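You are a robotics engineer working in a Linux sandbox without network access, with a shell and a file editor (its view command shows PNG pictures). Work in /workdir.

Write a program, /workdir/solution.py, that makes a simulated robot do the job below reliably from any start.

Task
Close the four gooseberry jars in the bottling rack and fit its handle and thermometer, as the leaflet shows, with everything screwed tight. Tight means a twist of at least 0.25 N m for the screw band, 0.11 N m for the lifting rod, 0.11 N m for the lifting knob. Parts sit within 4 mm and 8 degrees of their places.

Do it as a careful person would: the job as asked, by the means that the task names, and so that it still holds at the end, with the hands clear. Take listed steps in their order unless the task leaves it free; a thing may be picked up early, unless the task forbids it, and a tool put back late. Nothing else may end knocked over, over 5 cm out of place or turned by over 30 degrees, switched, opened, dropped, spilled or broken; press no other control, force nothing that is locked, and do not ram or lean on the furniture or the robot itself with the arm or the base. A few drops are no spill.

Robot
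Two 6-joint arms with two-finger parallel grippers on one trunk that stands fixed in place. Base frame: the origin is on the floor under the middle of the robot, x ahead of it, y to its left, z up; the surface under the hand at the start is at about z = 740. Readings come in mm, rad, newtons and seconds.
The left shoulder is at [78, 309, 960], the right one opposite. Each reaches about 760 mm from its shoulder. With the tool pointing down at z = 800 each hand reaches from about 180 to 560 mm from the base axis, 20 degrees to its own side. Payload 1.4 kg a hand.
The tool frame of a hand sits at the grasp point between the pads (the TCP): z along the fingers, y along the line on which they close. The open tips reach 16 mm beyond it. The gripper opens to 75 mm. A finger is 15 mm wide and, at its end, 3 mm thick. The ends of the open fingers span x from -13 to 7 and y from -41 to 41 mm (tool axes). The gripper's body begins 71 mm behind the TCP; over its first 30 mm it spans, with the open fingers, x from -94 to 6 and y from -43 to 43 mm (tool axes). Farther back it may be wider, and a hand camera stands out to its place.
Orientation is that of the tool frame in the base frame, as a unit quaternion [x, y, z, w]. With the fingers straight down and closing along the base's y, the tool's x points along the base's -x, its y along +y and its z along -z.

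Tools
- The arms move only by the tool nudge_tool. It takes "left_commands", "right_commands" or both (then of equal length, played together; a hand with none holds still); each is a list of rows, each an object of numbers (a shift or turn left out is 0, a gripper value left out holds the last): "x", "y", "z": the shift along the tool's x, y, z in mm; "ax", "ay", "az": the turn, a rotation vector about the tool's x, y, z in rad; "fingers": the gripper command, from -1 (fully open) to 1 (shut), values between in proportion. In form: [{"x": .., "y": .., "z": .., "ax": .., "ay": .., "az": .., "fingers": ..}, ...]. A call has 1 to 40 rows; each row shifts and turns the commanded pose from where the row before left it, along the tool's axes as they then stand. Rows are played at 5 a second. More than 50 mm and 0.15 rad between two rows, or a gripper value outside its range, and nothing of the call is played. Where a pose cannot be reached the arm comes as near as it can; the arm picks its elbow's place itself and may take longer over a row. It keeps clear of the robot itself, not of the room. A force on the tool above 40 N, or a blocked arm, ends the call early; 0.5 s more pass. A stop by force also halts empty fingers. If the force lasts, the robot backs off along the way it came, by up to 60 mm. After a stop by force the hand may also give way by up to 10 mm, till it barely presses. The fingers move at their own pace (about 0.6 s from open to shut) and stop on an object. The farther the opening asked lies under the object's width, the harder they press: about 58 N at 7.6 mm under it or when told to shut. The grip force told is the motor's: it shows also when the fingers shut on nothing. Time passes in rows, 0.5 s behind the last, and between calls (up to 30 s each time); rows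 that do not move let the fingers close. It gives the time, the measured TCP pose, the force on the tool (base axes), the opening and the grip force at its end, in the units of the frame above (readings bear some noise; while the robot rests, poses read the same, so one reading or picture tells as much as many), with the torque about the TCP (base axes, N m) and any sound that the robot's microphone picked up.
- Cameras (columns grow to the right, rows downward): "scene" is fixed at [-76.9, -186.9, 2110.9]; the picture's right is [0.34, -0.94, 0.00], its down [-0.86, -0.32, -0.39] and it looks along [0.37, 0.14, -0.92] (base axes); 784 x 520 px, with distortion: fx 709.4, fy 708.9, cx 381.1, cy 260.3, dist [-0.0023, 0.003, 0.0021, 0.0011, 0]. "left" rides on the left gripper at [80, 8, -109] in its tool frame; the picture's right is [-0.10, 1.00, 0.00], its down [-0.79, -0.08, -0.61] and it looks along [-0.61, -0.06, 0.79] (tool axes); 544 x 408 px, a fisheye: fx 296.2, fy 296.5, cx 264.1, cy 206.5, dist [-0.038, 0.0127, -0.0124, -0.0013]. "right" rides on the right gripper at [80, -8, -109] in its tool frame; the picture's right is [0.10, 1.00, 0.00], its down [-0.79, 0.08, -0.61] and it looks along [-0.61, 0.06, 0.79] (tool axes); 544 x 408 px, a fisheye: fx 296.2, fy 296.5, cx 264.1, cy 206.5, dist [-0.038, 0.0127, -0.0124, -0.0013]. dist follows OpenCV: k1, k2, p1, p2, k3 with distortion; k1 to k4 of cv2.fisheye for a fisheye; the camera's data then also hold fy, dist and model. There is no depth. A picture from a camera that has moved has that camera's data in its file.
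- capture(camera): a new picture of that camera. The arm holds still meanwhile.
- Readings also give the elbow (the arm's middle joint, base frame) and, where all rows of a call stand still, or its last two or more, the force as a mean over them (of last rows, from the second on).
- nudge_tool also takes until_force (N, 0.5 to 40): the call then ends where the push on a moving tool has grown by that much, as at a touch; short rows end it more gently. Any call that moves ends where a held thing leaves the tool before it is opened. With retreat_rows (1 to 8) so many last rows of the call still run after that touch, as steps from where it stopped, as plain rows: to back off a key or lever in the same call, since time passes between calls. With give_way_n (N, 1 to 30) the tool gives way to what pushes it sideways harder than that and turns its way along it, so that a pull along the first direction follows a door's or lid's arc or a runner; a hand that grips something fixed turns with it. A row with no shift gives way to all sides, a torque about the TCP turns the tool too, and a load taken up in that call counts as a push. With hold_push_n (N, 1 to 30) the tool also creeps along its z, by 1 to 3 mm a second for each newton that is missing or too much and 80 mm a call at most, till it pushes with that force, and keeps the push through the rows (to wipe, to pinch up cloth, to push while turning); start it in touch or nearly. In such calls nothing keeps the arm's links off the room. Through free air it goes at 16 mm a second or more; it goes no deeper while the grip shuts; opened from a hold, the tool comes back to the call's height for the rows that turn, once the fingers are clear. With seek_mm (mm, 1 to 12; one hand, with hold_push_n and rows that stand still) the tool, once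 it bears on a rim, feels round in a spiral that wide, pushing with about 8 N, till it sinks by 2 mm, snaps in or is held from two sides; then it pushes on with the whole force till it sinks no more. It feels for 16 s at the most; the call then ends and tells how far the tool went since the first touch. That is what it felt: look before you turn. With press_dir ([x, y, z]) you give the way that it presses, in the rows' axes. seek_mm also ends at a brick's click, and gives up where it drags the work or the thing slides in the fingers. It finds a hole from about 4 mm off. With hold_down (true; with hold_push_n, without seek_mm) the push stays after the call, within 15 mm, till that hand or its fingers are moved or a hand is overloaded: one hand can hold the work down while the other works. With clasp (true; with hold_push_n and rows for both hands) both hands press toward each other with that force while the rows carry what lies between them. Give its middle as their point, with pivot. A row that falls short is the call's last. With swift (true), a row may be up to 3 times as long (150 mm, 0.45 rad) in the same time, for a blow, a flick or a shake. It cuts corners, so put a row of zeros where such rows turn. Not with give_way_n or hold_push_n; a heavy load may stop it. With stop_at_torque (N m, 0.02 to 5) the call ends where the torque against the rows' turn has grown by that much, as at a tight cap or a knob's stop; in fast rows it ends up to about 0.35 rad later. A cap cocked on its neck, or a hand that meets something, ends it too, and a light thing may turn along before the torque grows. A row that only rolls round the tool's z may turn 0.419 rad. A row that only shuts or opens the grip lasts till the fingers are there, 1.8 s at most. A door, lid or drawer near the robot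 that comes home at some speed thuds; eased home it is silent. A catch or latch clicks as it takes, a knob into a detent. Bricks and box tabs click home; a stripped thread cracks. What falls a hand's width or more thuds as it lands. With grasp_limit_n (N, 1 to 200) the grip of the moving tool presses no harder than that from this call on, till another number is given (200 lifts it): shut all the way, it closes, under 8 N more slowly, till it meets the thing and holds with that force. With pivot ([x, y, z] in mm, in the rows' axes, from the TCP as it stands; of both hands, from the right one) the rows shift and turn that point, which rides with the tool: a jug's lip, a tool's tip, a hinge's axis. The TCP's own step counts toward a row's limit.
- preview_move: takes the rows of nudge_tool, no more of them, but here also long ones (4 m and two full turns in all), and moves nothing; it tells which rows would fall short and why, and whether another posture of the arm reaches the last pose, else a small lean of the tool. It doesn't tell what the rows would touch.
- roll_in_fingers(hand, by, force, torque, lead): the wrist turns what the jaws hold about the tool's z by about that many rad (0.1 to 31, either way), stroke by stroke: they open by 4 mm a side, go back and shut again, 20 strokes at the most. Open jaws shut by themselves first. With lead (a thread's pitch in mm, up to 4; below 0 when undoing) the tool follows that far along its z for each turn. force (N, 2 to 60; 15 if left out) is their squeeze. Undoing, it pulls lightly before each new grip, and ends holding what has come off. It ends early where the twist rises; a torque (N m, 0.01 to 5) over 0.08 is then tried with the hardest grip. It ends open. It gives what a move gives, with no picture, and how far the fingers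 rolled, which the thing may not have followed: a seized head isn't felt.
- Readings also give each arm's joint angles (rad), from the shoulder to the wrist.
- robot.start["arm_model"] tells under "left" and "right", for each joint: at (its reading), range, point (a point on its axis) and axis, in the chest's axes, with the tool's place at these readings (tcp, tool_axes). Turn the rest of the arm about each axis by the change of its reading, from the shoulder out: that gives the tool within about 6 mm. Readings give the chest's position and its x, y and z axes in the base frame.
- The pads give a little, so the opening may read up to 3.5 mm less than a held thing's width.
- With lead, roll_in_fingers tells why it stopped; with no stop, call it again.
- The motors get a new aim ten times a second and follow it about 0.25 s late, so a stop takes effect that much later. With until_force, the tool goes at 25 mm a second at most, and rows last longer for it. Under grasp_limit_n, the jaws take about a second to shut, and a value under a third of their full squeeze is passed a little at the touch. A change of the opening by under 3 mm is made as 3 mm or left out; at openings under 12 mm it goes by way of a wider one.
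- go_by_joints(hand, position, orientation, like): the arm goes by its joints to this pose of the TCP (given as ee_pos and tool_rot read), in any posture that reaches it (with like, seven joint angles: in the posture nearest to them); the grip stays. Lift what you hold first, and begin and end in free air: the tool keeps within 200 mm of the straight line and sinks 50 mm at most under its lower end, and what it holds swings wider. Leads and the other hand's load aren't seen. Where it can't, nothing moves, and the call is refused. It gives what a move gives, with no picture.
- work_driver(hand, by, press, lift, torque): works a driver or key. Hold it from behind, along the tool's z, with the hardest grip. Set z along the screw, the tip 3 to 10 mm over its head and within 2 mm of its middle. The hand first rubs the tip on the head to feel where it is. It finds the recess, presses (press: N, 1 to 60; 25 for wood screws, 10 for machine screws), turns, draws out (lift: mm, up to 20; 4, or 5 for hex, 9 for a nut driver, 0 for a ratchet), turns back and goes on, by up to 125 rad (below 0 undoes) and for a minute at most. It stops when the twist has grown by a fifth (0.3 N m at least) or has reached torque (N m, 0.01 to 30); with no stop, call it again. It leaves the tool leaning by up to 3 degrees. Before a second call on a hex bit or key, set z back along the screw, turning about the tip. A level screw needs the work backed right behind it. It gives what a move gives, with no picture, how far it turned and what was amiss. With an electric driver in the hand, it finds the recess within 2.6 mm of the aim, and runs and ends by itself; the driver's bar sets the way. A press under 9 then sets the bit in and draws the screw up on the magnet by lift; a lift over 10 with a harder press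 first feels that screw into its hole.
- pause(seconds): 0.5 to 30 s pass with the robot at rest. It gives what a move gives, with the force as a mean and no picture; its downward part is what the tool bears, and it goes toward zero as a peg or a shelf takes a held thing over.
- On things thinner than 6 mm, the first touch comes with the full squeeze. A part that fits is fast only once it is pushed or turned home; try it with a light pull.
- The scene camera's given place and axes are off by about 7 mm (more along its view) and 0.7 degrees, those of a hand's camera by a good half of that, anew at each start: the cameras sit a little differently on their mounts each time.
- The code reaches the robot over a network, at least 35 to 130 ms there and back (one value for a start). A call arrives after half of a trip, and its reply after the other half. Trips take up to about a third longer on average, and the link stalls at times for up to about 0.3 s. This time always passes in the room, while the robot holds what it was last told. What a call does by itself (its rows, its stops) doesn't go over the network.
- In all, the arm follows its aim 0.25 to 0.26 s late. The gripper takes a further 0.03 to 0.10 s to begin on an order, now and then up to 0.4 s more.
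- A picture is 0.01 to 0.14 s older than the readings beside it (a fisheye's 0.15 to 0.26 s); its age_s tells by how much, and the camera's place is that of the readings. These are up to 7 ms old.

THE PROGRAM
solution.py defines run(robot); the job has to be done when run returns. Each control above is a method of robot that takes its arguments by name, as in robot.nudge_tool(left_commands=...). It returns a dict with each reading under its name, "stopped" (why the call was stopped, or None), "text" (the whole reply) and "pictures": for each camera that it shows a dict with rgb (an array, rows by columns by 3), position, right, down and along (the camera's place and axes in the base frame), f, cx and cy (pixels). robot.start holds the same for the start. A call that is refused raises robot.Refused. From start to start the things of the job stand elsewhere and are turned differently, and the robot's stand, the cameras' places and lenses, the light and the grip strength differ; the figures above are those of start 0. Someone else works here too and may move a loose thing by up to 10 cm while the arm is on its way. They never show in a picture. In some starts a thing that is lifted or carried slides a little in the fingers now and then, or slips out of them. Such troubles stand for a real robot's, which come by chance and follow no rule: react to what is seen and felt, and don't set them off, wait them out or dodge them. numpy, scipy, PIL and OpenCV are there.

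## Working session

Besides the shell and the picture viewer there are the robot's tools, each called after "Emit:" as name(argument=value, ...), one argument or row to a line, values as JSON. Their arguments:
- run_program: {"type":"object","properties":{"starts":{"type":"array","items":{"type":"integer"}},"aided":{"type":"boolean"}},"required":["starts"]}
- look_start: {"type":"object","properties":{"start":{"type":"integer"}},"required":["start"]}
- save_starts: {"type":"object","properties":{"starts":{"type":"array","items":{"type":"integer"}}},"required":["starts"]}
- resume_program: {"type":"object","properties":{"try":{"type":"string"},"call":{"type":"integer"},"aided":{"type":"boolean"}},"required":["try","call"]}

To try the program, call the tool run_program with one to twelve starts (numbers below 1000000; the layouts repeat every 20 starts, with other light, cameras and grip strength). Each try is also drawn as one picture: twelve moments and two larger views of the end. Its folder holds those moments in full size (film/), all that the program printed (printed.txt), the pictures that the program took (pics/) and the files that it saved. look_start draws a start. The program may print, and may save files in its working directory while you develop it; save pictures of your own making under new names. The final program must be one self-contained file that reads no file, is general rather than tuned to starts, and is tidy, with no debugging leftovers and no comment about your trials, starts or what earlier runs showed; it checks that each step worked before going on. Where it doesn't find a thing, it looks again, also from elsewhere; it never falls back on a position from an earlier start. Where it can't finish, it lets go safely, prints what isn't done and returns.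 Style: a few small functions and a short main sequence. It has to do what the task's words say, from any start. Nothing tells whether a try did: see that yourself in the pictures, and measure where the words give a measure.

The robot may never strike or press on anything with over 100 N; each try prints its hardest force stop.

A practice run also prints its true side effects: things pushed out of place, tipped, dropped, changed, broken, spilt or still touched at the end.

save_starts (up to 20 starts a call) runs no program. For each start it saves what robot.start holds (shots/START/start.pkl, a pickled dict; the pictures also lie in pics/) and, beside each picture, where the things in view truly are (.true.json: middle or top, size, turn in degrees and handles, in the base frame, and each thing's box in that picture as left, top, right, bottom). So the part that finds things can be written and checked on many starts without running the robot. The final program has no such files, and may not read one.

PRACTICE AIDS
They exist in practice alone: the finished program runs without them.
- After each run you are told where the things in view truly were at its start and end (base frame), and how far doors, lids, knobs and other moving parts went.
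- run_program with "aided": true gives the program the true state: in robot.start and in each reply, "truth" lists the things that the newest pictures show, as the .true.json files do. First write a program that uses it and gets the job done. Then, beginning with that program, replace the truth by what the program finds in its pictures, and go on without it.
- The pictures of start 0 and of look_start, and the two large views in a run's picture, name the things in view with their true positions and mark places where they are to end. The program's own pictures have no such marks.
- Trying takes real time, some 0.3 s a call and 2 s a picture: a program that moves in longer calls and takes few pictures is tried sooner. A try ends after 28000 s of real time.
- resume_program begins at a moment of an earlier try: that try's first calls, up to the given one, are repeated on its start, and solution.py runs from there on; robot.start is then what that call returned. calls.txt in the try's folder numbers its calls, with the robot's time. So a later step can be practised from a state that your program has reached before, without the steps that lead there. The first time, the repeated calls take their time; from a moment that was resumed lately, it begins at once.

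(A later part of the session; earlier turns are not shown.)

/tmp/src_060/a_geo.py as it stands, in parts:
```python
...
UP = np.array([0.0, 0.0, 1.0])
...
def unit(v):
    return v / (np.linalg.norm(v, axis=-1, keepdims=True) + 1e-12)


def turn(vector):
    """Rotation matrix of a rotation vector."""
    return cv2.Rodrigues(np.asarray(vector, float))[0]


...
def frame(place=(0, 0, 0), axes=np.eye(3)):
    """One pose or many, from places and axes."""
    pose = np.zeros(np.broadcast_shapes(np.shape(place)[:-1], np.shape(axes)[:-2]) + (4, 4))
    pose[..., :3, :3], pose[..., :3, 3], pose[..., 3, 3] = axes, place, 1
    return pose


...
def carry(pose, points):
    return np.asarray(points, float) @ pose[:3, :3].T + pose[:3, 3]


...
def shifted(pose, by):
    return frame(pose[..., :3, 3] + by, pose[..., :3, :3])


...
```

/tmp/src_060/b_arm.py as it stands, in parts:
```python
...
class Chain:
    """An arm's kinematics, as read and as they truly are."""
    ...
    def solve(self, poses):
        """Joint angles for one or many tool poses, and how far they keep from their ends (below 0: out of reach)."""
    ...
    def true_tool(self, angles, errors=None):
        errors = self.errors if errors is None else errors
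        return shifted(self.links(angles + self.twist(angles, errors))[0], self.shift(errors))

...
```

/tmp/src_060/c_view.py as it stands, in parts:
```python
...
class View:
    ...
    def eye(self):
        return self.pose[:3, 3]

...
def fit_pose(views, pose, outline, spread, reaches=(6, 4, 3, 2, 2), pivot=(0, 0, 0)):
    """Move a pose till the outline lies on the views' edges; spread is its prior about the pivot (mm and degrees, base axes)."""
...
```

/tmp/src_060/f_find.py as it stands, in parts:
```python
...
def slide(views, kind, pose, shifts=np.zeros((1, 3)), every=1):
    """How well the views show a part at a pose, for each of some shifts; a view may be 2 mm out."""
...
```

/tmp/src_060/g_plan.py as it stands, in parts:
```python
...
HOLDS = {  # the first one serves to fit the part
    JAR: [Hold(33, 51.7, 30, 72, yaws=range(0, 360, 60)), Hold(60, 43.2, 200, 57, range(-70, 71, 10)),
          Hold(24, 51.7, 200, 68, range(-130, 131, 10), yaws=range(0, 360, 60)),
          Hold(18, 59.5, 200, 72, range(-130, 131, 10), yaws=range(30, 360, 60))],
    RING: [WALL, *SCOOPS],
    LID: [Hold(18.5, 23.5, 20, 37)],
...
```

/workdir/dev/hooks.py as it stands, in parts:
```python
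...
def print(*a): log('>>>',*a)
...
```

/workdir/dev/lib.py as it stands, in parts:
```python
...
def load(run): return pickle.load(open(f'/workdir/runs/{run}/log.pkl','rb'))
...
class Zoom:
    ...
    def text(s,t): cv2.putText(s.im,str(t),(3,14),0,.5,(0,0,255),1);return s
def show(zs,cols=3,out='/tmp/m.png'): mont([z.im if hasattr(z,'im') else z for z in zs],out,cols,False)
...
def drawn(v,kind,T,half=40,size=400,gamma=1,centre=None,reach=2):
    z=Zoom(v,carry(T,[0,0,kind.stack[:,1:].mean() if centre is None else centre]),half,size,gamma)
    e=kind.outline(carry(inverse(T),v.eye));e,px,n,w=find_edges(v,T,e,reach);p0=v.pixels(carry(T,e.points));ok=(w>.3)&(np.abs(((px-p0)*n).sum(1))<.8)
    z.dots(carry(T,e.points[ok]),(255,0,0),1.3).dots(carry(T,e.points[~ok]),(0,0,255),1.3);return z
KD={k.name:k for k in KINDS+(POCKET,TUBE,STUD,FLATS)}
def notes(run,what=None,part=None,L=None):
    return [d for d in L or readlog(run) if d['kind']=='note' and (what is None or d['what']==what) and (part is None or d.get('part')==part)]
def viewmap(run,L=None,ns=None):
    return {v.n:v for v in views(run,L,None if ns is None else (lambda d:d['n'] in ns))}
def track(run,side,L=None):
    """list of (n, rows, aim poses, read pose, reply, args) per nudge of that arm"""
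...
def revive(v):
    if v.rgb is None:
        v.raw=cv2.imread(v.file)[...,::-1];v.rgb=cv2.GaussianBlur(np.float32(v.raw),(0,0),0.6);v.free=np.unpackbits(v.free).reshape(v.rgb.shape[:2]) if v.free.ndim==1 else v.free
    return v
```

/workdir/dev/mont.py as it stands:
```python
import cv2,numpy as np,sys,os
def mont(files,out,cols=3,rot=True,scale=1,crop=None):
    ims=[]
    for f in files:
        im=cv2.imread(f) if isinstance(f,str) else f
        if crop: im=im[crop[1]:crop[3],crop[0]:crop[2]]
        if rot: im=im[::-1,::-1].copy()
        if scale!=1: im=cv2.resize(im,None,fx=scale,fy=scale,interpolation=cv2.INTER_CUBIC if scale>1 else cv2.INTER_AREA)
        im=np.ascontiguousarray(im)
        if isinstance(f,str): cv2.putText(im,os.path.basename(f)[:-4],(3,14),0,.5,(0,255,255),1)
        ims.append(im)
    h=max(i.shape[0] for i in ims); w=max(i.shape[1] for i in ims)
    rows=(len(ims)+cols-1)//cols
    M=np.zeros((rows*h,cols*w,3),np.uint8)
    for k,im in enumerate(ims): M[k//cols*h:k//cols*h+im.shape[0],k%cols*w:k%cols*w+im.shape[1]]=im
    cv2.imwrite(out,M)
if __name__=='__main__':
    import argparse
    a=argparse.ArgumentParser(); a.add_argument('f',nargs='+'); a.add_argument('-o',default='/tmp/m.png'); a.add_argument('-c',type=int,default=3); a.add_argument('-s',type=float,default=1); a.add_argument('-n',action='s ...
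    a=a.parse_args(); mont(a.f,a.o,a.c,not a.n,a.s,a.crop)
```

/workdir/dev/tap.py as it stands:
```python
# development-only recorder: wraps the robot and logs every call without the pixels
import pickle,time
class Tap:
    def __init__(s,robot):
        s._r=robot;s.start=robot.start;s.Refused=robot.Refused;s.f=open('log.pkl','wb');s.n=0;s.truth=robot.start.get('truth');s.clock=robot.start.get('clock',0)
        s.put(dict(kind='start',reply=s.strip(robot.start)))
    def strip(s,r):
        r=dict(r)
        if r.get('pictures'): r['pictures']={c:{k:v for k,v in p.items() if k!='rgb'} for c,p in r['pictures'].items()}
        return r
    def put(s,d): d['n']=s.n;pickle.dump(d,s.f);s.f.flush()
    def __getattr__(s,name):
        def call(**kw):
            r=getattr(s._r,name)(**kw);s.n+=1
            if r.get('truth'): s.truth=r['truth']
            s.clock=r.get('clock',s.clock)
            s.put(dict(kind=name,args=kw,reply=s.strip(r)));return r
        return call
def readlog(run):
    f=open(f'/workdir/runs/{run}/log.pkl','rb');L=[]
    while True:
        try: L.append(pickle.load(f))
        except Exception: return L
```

View /tmp/m.png

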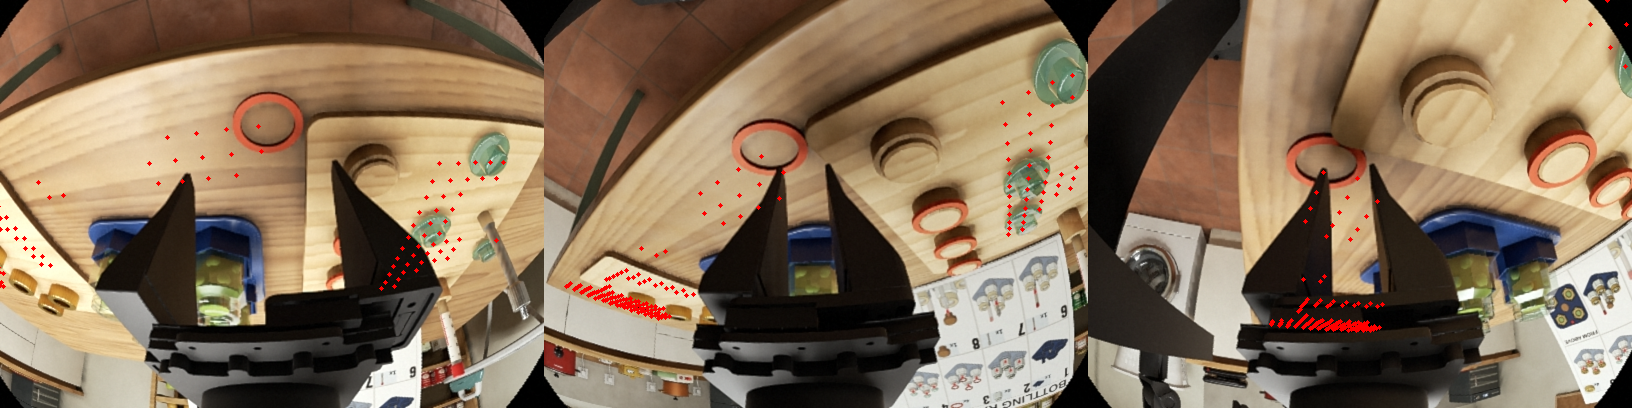

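```bash
cd /workdir; cat > /tmp/c.py <<'E'
from lib import *
np.set_printoptions(precision=1)
for run in('060_start28','060_start53','060_start22','060_start21'):
    L=readlog(run);N=[n for n in notes(run,L=L) if n['what']=='aim' and n['part']=='rod'][0];H=[n for n in notes(run,'load',L=L) if n['n']==N['n']][0]['held']
    vw=[d for d in L if d['kind']=='view' and d['n']==N['n']][0];side=vw['side'];C=Chain(L[0]['reply'],side);C.errors=vw['errors']
    seat=N['pose'][:3,3]+27*UP;print(run,side)
    for n,aims,rd,r,a in track(run,side,L):
        if N['n']<n<N['n']+14:
            q=C.solve(rd)[0];T=C.true_tool(q);A=np.eye(3);A[:2,:2]=unit(T[:2,:2].T);dq=C.solve(aims[-1])[0]-q
            print('  ',n,'foot',A@((T@H)[:3,3]-seat),'pad',A@(carry(T@H,96*UP)-seat-96*UP),'dq',np.degrees(dq).round(2).tolist(),'F',A@r[side+'_contact_force'])
E
dev/py /tmp/c.py
```

```text
060_start28 left
   832 foot [ 7.8 -4.7 15.2] pad [ 4.8 -3.9 15.1] dq [0.22, -1.84, 0.68, -1.14, 0.51, 0.4] F [-2.6  0.2 -1.4]
   833 foot [ 3.  -3.3 14. ] pad [ 1.7 -3.2 14. ] dq [0.27, -1.81, 1.06, -1.38, 0.61, 0.42] F [-1.3  0.2 -1.8]
   834 foot [ 2.4 -4.5  8. ] pad [ 1.8 -4.6  8. ] dq [0.19, -1.61, 0.46, -1.02, 0.54, 0.42] F [-0.   0.3 -1.1]
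   835 foot [-8.5 -5.1  6.8] pad [-5.9 -5.3  6.7] dq [0.15, -0.7, 1.44, -0.61, 0.38, 0.46] F [-3.6  0.6  2.6]
   836 foot [-5.9 -3.2 10. ] pad [-3.9 -3.8 10. ] dq [0.18, -1.51, 0.03, -0.95, 0.13, 0.09] F [ 0.2  0.5 -3.1]
   837 foot [ 0.1 -0.3 15.5] pad [ 0.2 -0.6 15.5] dq [-0.31, -1.11, 0.01, -0.44, -0.01, -0.15] F [-4.4  0.8 -0.9]
   838 foot [1.5 0.1 8.2] pad [ 1.1 -0.1  8.2] dq [-0.41, -1.14, 0.17, -0.75, -0.16, -0.28] F [-1.  -0.6 -1.7]
   839 foot [-3.3  0.5  7. ] pad [-2.3  0.6  7. ] dq [-0.38, -0.87, 1.8, -1.93, -0.16, -0.4] F [-2.2 -0.9  3.1]
   840 foot [-0.6  0.   9.7] pad [-0.7  0.2  9.7] dq [-0.29, -1.4, 0.44, -1.27, 0.17, -0.09] F [ 6.1  0.7 -3.6]
   841 foot [ 2.9  1.7 12.6] pad [ 2.   1.9 12.6] dq [-0.2, -2.18, 0.23, -0.71, 0.03, -0.34] F [-0.2  0.6 -1.5]
   842 foot [-0.4 -0.8 11.5] pad [ 0.1 -0.5 11.5] dq [0.08, -1.91, 0.69, -0.8, 0.17, -0.24] F [-1.3 -0.3 -1. ]
   843 foot [ 3.  -0.7 -2.4] pad [ 2.8 -0.8 -2.4] dq [0.01, -1.27, 0.25, -0.82, 0.11, 0.02] F [ 1.2  0.2 -1.6]
   844 foot [ 2.1 -0.5 -2.3] pad [ 2.1 -0.4 -2.3] dq [0.08, -1.22, 0.36, -0.81, 0.14, 0.06] F [ 1.2  0.9 -1. ]
060_start53 left
   979 foot [ 5.1 -7.5 14.1] pad [ 2.9 -7.3 14.1] dq [-0.27, -0.6, -0.34, -0.42, -0.1, -0.3] F [-1.2  0.8 -0.8]
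   980 foot [ 4.8 -5.1  9.4] pad [ 2.8 -4.9  9.3] dq [-0.53, -1.44, -0.06, -0.86, -0.07, -0.36] F [-2.3  0.  -1.8]
   981 foot [ 2.  -3.3  8.7] pad [ 1.4 -3.2  8.7] dq [-0.44, -1.13, -0.19, -0.77, -0.11, -0.4] F [-2.9  0.1 -0.1]
   982 foot [-2.6 -3.3  7.8] pad [-1.4 -3.1  7.8] dq [-0.39, -0.45, 0.79, -1.53, -0.02, -0.49] F [-2.6 -0.2  2.3]
   983 foot [ 1.1 -2.9 10.1] pad [ 1.6 -2.9 10.1] dq [-0.45, -0.67, -1.27, -0.37, -0.11, -0.18] F [-5.5  0.2 -0.8]
   984 foot [ 1.   2.  18.2] pad [ 1.3  1.9 18.2] dq [-0.38, 0.12, -1.46, 0.13, -0.19, -0.49] F [ 3.6 -0.6 -2.2]
   985 foot [ 0.5  1.9 10.8] pad [ 0.6  2.1 10.8] dq [-0.26, 0.03, -0.95, -0.26, -0.01, -0.44] F [ 0.6 -0.4 -1.7]
   986 foot [-4.4  1.6  7.3] pad [-2.8  1.8  7.2] dq [-0.22, 0.46, 0.13, -0.79, 0.09, -0.43] F [-3.1 -0.5  3.5]
   987 foot [-2.1  2.3  9. ] pad [-1.1  2.6  9. ] dq [-0.26, -0.05, -1.49, -0.05, -0.04, -0.47] F [ 5.  -0.7 -1.6]
   988 foot [ 2.2 -0.8 12.8] pad [ 1.9 -0.6 12.8] dq [-0.02, -0.71, -1.75, 0.58, 0.1, -0.29] F [-0.3  0.1 -1.8]
   989 foot [ 2.2 -0.9  9.1] pad [ 1.9 -0.7  9.1] dq [0.04, -0.72, -1.18, 0.02, 0.18, -0.23] F [-1.3  0.2 -2.3]
   990 foot [-1.5 -1.6  7.3] pad [-0.6 -2.3  7.3] dq [-0.29, 0.14, 0.31, -1.16, -0.37, -0.31] F [-0.7 -0.4  3.3]
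   991 foot [-0.9 -2.3 12.2] pad [-0.4 -2.7 12.2] dq [-0.0, -0.28, -0.92, -0.28, 0.26, -0.14] F [ 3.1 -0.8 -3. ]
060_start22 right
   1055 foot [ 4.7 -3.9 20.2] pad [ 3.  -4.6 20.1] dq [-0.04, 0.22, -0.6, -0.49, -0.32, -0.08] F [ 0.   0.  -0.7]
   1056 foot [ 2.7 -5.3 14.2] pad [ 2.  -5.7 14.2] dq [0.08, 0.34, -0.84, -0.29, -0.23, -0.07] F [ 1.   0.2 -1.2]
   1057 foot [ 0.9 -3.7 10. ] pad [ 0.4 -3.9 10. ] dq [0.3, 0.23, -0.39, -0.71, -0.2, 0.1] F [-0.5 -0.4  1.3]
   1058 foot [-8.1 -4.3  9.2] pad [-5.8 -4.   9.1] dq [0.25, 1.09, 0.6, -0.95, -0.25, 0.13] F [-0.9 -0.4  3.6]
   1059 foot [-5.6 -2.8 10.2] pad [-3.8 -2.5 10.1] dq [0.08, -0.05, -1.15, -0.37, -0.3, 0.16] F [ 2.5 -0.2 -1.7]
   1060 foot [ 1.3  1.2 16.1] pad [ 0.9  1.3 16.1] dq [0.22, -0.22, -0.89, -0.38, -0.06, 0.29] F [ 3.3  0.2 -2.9]
   1061 foot [-1.6  2.2  9.8] pad [-0.8  2.4  9.7] dq [0.03, 0.53, -1.14, 0.27, -0.06, 0.32] F [ 1.5 -1.1 -1.2]
   1062 foot [-6.5  1.   9.2] pad [-4.4  1.3  9.1] dq [0.05, 1.39, 0.03, -0.68, -0.02, 0.35] F [2.4 1.  3.5]
   1063 foot [-5.   1.8 11.3] pad [-3.2  2.  11.2] dq [0.18, 0.03, -1.17, -0.21, -0.0, 0.32] F [ 2.3  0.2 -3.5]
   1064 foot [ 1.9 -2.4 17.6] pad [ 1.4 -2.4 17.6] dq [0.1, -0.31, -0.55, -0.52, -0.08, 0.34] F [-3.5 -0.2 -1.6]
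   1065 foot [ 1.  -0.2 10. ] pad [ 1.   0.1 10. ] dq [0.26, 0.18, -0.36, -0.53, -0.22, 0.28] F [ 0.5 -0.7 -0.2]
   1066 foot [ 1.5  1.2 -2.2] pad [ 1.5  1.3 -2.2] dq [0.17, 0.25, -0.47, -0.46, -0.21, 0.25] F [ 0.3 -0.6 -0.5]
   1067 foot [ 1.6  1.2 -2.1] pad [ 1.6  1.3 -2.1] dq [0.18, 0.35, -0.39, -0.65, -0.2, 0.26] F [ 0.   0.  -0.7]
060_start21 left
   992 foot [ 5.2 -6.6 17.2] pad [ 3.8 -6.1 17.2] dq [-0.07, 0.33, -1.36, 0.62, 0.18, 0.26] F [ 0.5  0.4 -1.4]
   993 foot [ 3.8 -4.2 13.1] pad [ 2.5 -4.7 13.1] dq [-0.08, -0.11, -0.49, -0.23, -0.0, 0.19] F [ 1.1 -0.7 -1.4]
   994 foot [ 1.6 -4.6  9.6] pad [ 1.1 -4.9  9.6] dq [-0.07, -0.49, -0.47, -0.27, -0.07, 0.14] F [-5.2  0.3 -0.1]
   995 foot [-1.5 -4.6  8.5] pad [-0.6 -4.7  8.5] dq [-0.01, 0.11, 0.73, -1.44, -0.1, 0.13] F [ 1.4 -1.   3.4]
   996 foot [ 0.  -4.  10.6] pad [ 0.2 -4.3 10.6] dq [-0.01, -0.82, -0.15, -0.59, -0.02, 0.12] F [ 4.   0.1 -2.6]
   997 foot [ 0.9  1.2 14.2] pad [ 0.6  1.4 14.2] dq [-0.22, 0.02, -1.33, 0.46, -0.23, -0.23] F [ 1.8 -0.6 -2.2]
   998 foot [-1.   1.7 10.9] pad [-0.8  1.6 10.9] dq [-0.24, 0.0, -0.54, -0.02, -0.31, 0.07] F [ 0.2  0.1 -0.8]
   999 foot [-1.3  1.2  8.7] pad [-0.6  1.1  8.7] dq [-0.27, 0.49, 0.84, -1.57, -0.33, 0.11] F [-1.3 -0.9  3.6]
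   1000 foot [ 0.8  1.4 10. ] pad [ 0.8  1.7 10. ] dq [-0.15, -0.05, -1.0, -0.03, 0.02, -0.03] F [-6.   0.2 -1. ]
   1001 foot [ 1.8 -1.1 15.5] pad [ 1.6 -0.9 15.5] dq [0.06, -0.62, -1.01, 0.34, 0.02, 0.36] F [-3.1 -0.6 -1.3]
   1002 foot [ 1.7 -1.4  9.4] pad [ 1.7 -1.6  9.4] dq [-0.1, -0.55, -0.84, 0.17, -0.12, 0.13] F [-1.3  0.6 -0.7]
   1003 foot [-0.5 -1.6  8.8] pad [ 0.5 -1.7  8.8] dq [-0.16, 0.04, 0.49, -1.15, -0.25, -0.04] F [-1.2  0.1  2.4]
   1004 foot [ 0.3 -0.9 11.2] pad [ 1.1 -1.3 11.2] dq [-0.08, -0.68, -0.75, -0.05, -0.2, 0.2] F [-1.6  0.  -1.6]
```

```bash
cd /workdir; cat > /tmp/c.py <<'E'
from lib import *
D=[]
for run in sorted(os.path.basename(p) for p in glob.glob('/workdir/runs/0[56][09]_start*') if os.path.basename(p)[:3] in('059','060')):
    L=readlog(run);N=[n for n in notes(run,'load',L=L) if n['part'] in('rod','thermometer')][:4];V=viewmap(run,L,[n['views'][0] for n in N])
    for n in N:
        v=V[n['views'][0]];v.rgb=v.raw=None;v.chain=None;v.free=np.packbits(v.free);D.append(dict(run=run,part=n['part'],held=n['held'],view=v))
pickle.dump(D,open('/tmp/rods.pkl','wb'));print(len(D))
E
dev/py /tmp/c.py; cat > /tmp/a.py <<'E'
from lib import *
np.set_printoptions(precision=1)
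D=pickle.load(open('/tmp/rods.pkl','rb'));Z=[]
for x in D:
    if x['part']!='rod': continue
    v=revive(x['view']);K=KD[x['part']];h=HOLDS[K][0].height;own=copy.copy(v);own.pose=v.mount;H=x['held'];pad=carry(H,h*UP)
    depths=np.arange(-6,13);shifts=-np.outer(depths,v.tool[2,:3]*[1,0,1]);sw=np.arange(-9,9.1,1.)
    P=[frame(pad,turn([0,np.radians(a),0])@H[:3,:3])@frame(-h*UP) for a in sw]
    S=np.array([slide([own],K,p,shifts) for p in P]);i,j=np.unravel_index(S.argmax(),S.shape)
    f=fit_pose([own],shifted(P[i],shifts[j]),K.outline,[.6,.3,.6,.4,2,.4],(4,3,2,2),h*UP)
    print(x['run'],v.n,sw[i],depths[j],f'{S.max():.2f} at0 {S[9,6]:.2f} share {f.share:.2f} foot',(f.pose-H)[:3,3],np.round(100*S[::2,j]).astype(int))
    if x['run'][:3]=='060' and len(Z)<12 and x['run'][-2:] in('34','23','28','22','20','53'): Z.append(drawn(v,K,v.tool@f.pose,85,400,centre=70).text(x['run'][-2:]))
show(Z,4)
E
dev/py /tmp/a.py
```

```text
80
059_start20 814 1.0 -1 0.22 at0 0.21 share 0.74 foot [ 0.3  0.1 -1.1] [ 7 10 14 16 18 22 17 16 13 12]
059_start20 818 0.0 -1 0.19 at0 0.19 share 0.65 foot [-0.  -0.  -0.7] [ 8  9 10 12 14 18 14 12 11  9]
059_start22 1188 0.0 -1 0.19 at0 0.19 share 0.73 foot [-0.1 -0.  -0.1] [ 9 13 13 17 17 16 12  9  8  7]
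059_start22 1192 0.0 -1 0.13 at0 0.13 share 0.51 foot [-0.6  0.1  0.1] [ 8  9  6  8 11 10  5  4  3  3]
059_start26 889 -1.0 0 0.15 at0 0.14 share 0.66 foot [-0.   0.1  0.1] [ 1  3  8 10 15 12  9  7  6  5]
059_start26 893 -1.0 0 0.13 at0 0.13 share 0.68 foot [-0.1 -0.  -0. ] [ 4  7  9  9 13 11  6  6  4  4]
059_start27 938 1.0 -3 0.12 at0 0.11 share 0.51 foot [ 0.9  0.1 -3.5] [ 2  3  5  7  9 12  5  3  3  2]
059_start27 942 0.0 1 0.12 at0 0.12 share 0.66 foot [-0.4 -0.   0.7] [ 2  3  6  6 10 11  9  7  7  3]
059_start30 933 0.0 0 0.18 at0 0.18 share 0.65 foot [-0.  -0.   0.2] [ 5  5 10 13 15 16 14 11  8  6]
059_start30 937 0.0 -1 0.14 at0 0.14 share 0.68 foot [ 0.1  0.  -0.8] [ 2  4  7  7 10 11  8  7  5  2]
059_start31 1020 1.0 -1 0.23 at0 0.20 share 0.75 foot [ 0.2  0.  -1.4] [11 15 16 17 20 23 17 13 10  9]
059_start31 1024 0.0 -1 0.16 at0 0.16 share 0.65 foot [ 0.   0.  -0.7] [13 12 12 11 14 13 10  7  5  4]
059_start34 2631 0.0 0 0.23 at0 0.23 share 0.76 foot [-0.  -0.1 -0. ] [ 8 13 16 19 21 19 14 12 11  9]
059_start34 2635 0.0 -1 0.14 at0 0.14 share 0.51 foot [-0.  -0.  -0.4] [ 8  9  9 10 12 12  8  6  5  6]
059_start35 1014 1.0 -2 0.18 at0 0.17 share 0.63 foot [ 0.5  0.2 -1.8] [ 7  9 12 14 16 18 14 12 10  9]
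059_start35 1018 0.0 -1 0.16 at0 0.16 share 0.65 foot [-0.3 -0.1 -0.8] [ 7  8 11 10 14 16 14 10 10  7]
059_start36 907 0.0 -1 0.21 at0 0.21 share 0.72 foot [-0.1  0.  -0.1] [ 8 11 15 18 19 18 13  9  8  6]
059_start36 911 -2.0 -1 0.14 at0 0.09 share 0.65 foot [-3.3  0.2  1.7] [ 9  9  9 12 12  8  7  5  4  4]
059_start53 1819 0.0 0 0.23 at0 0.23 share 0.72 foot [ 0.   0.1 -0.2] [ 5  9 13 17 19 20 16 13 10  9]
059_start53 1823 0.0 -1 0.16 at0 0.16 share 0.68 foot [-0.2  0.  -0.4] [ 5 10 11 10 14 13  7  4  4  5]
060_start20 947 0.0 -1 0.20 at0 0.20 share 0.72 foot [ 0.2  0.1 -1. ] [ 7 11 14 16 18 19 16 14 12 11]
060_start20 951 -1.0 -1 0.17 at0 0.17 share 0.71 foot [-2.3 -0.1  0.2] [ 8 10 10 12 17 17 13 11 11  8]
060_start21 987 0.0 -1 0.18 at0 0.18 share 0.63 foot [ 0.1  0.1 -0.7] [ 7 10 13 15 15 15 12 11 10  8]
060_start21 991 0.0 -1 0.15 at0 0.15 share 0.65 foot [-0.  -0.  -0.4] [ 6  8  9  8 12 13  8  7  7  6]
060_start22 1050 0.0 -1 0.16 at0 0.16 share 0.63 foot [ 0.  -0.  -0.6] [ 5  8 11 14 14 13 10  8  6  5]
060_start22 1054 -1.0 -1 0.10 at0 0.09 share 0.48 foot [-2.2  0.5  0.5] [ 5  5  4  4 10  7  5  5  4  3]
060_start23 897 -2.0 3 0.13 at0 0.11 share 0.57 foot [-0.4  0.1  3.9] [ 6  7 10 11 12  7  6  7  6  5]
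060_start23 901 -4.0 -2 0.08 at0 0.06 share 0.53 foot [-7.   0.5  2.7] [4 4 6 7 5 4 3 3 4 3]
060_start28 827 1.0 -2 0.21 at0 0.20 share 0.77 foot [ 0.3  0.1 -1.5] [ 9 10 14 16 19 21 16 14 12 11]
060_start28 831 0.0 0 0.16 at0 0.16 share 0.66 foot [ 0.1  0.  -0. ] [ 8 12 10 10 15 14 11  8 10  8]
060_start32 1050 1.0 -3 0.16 at0 0.16 share 0.57 foot [ 0.9  0.2 -3.5] [ 2  5  7 10 14 16 11  8  7  6]
060_start32 1054 0.0 -1 0.13 at0 0.13 share 0.70 foot [ 0.2 -0.  -0.9] [ 6  8 11 10 11 12 11  8  7  6]
060_start34 889 -4.0 -1 0.19 at0 0.12 share 0.72 foot [-5.4  0.3  3.1] [11 14 16 17 14 11 10  8  8  4]
060_start34 893 -5.0 -2 0.12 at0 0.10 share 0.53 foot [-7.9  0.3  2.8] [ 8  9 12  9  8  8  7  7  4  1]
060_start37 933 0.0 -1 0.15 at0 0.15 share 0.61 foot [ 0.1 -0.  -0.6] [ 5  5  8 12 13 13 10  8  5  4]
060_start37 937 0.0 -1 0.10 at0 0.10 share 0.56 foot [ 0.1 -0.  -0.7] [2 4 5 7 8 9 6 5 5 3]
060_start39 956 0.0 -1 0.21 at0 0.21 share 0.67 foot [ 0.4  0.1 -1.2] [ 2  5  9 14 18 17 17 14  9  6]
060_start39 960 0.0 -1 0.17 at0 0.17 share 0.74 foot [-0.  -0.  -0.5] [ 3  5  8 10 14 13  9 10  6  3]
060_start53 974 0.0 -1 0.24 at0 0.24 share 0.74 foot [ 0.1  0.  -0.7] [ 5  9 13 15 19 22 18 15 11 10]
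060_start53 978 0.0 -1 0.16 at0 0.16 share 0.67 foot [-0.5 -0.1 -0.3] [ 6 10 11 10 14 14 11  9  8  8]
```

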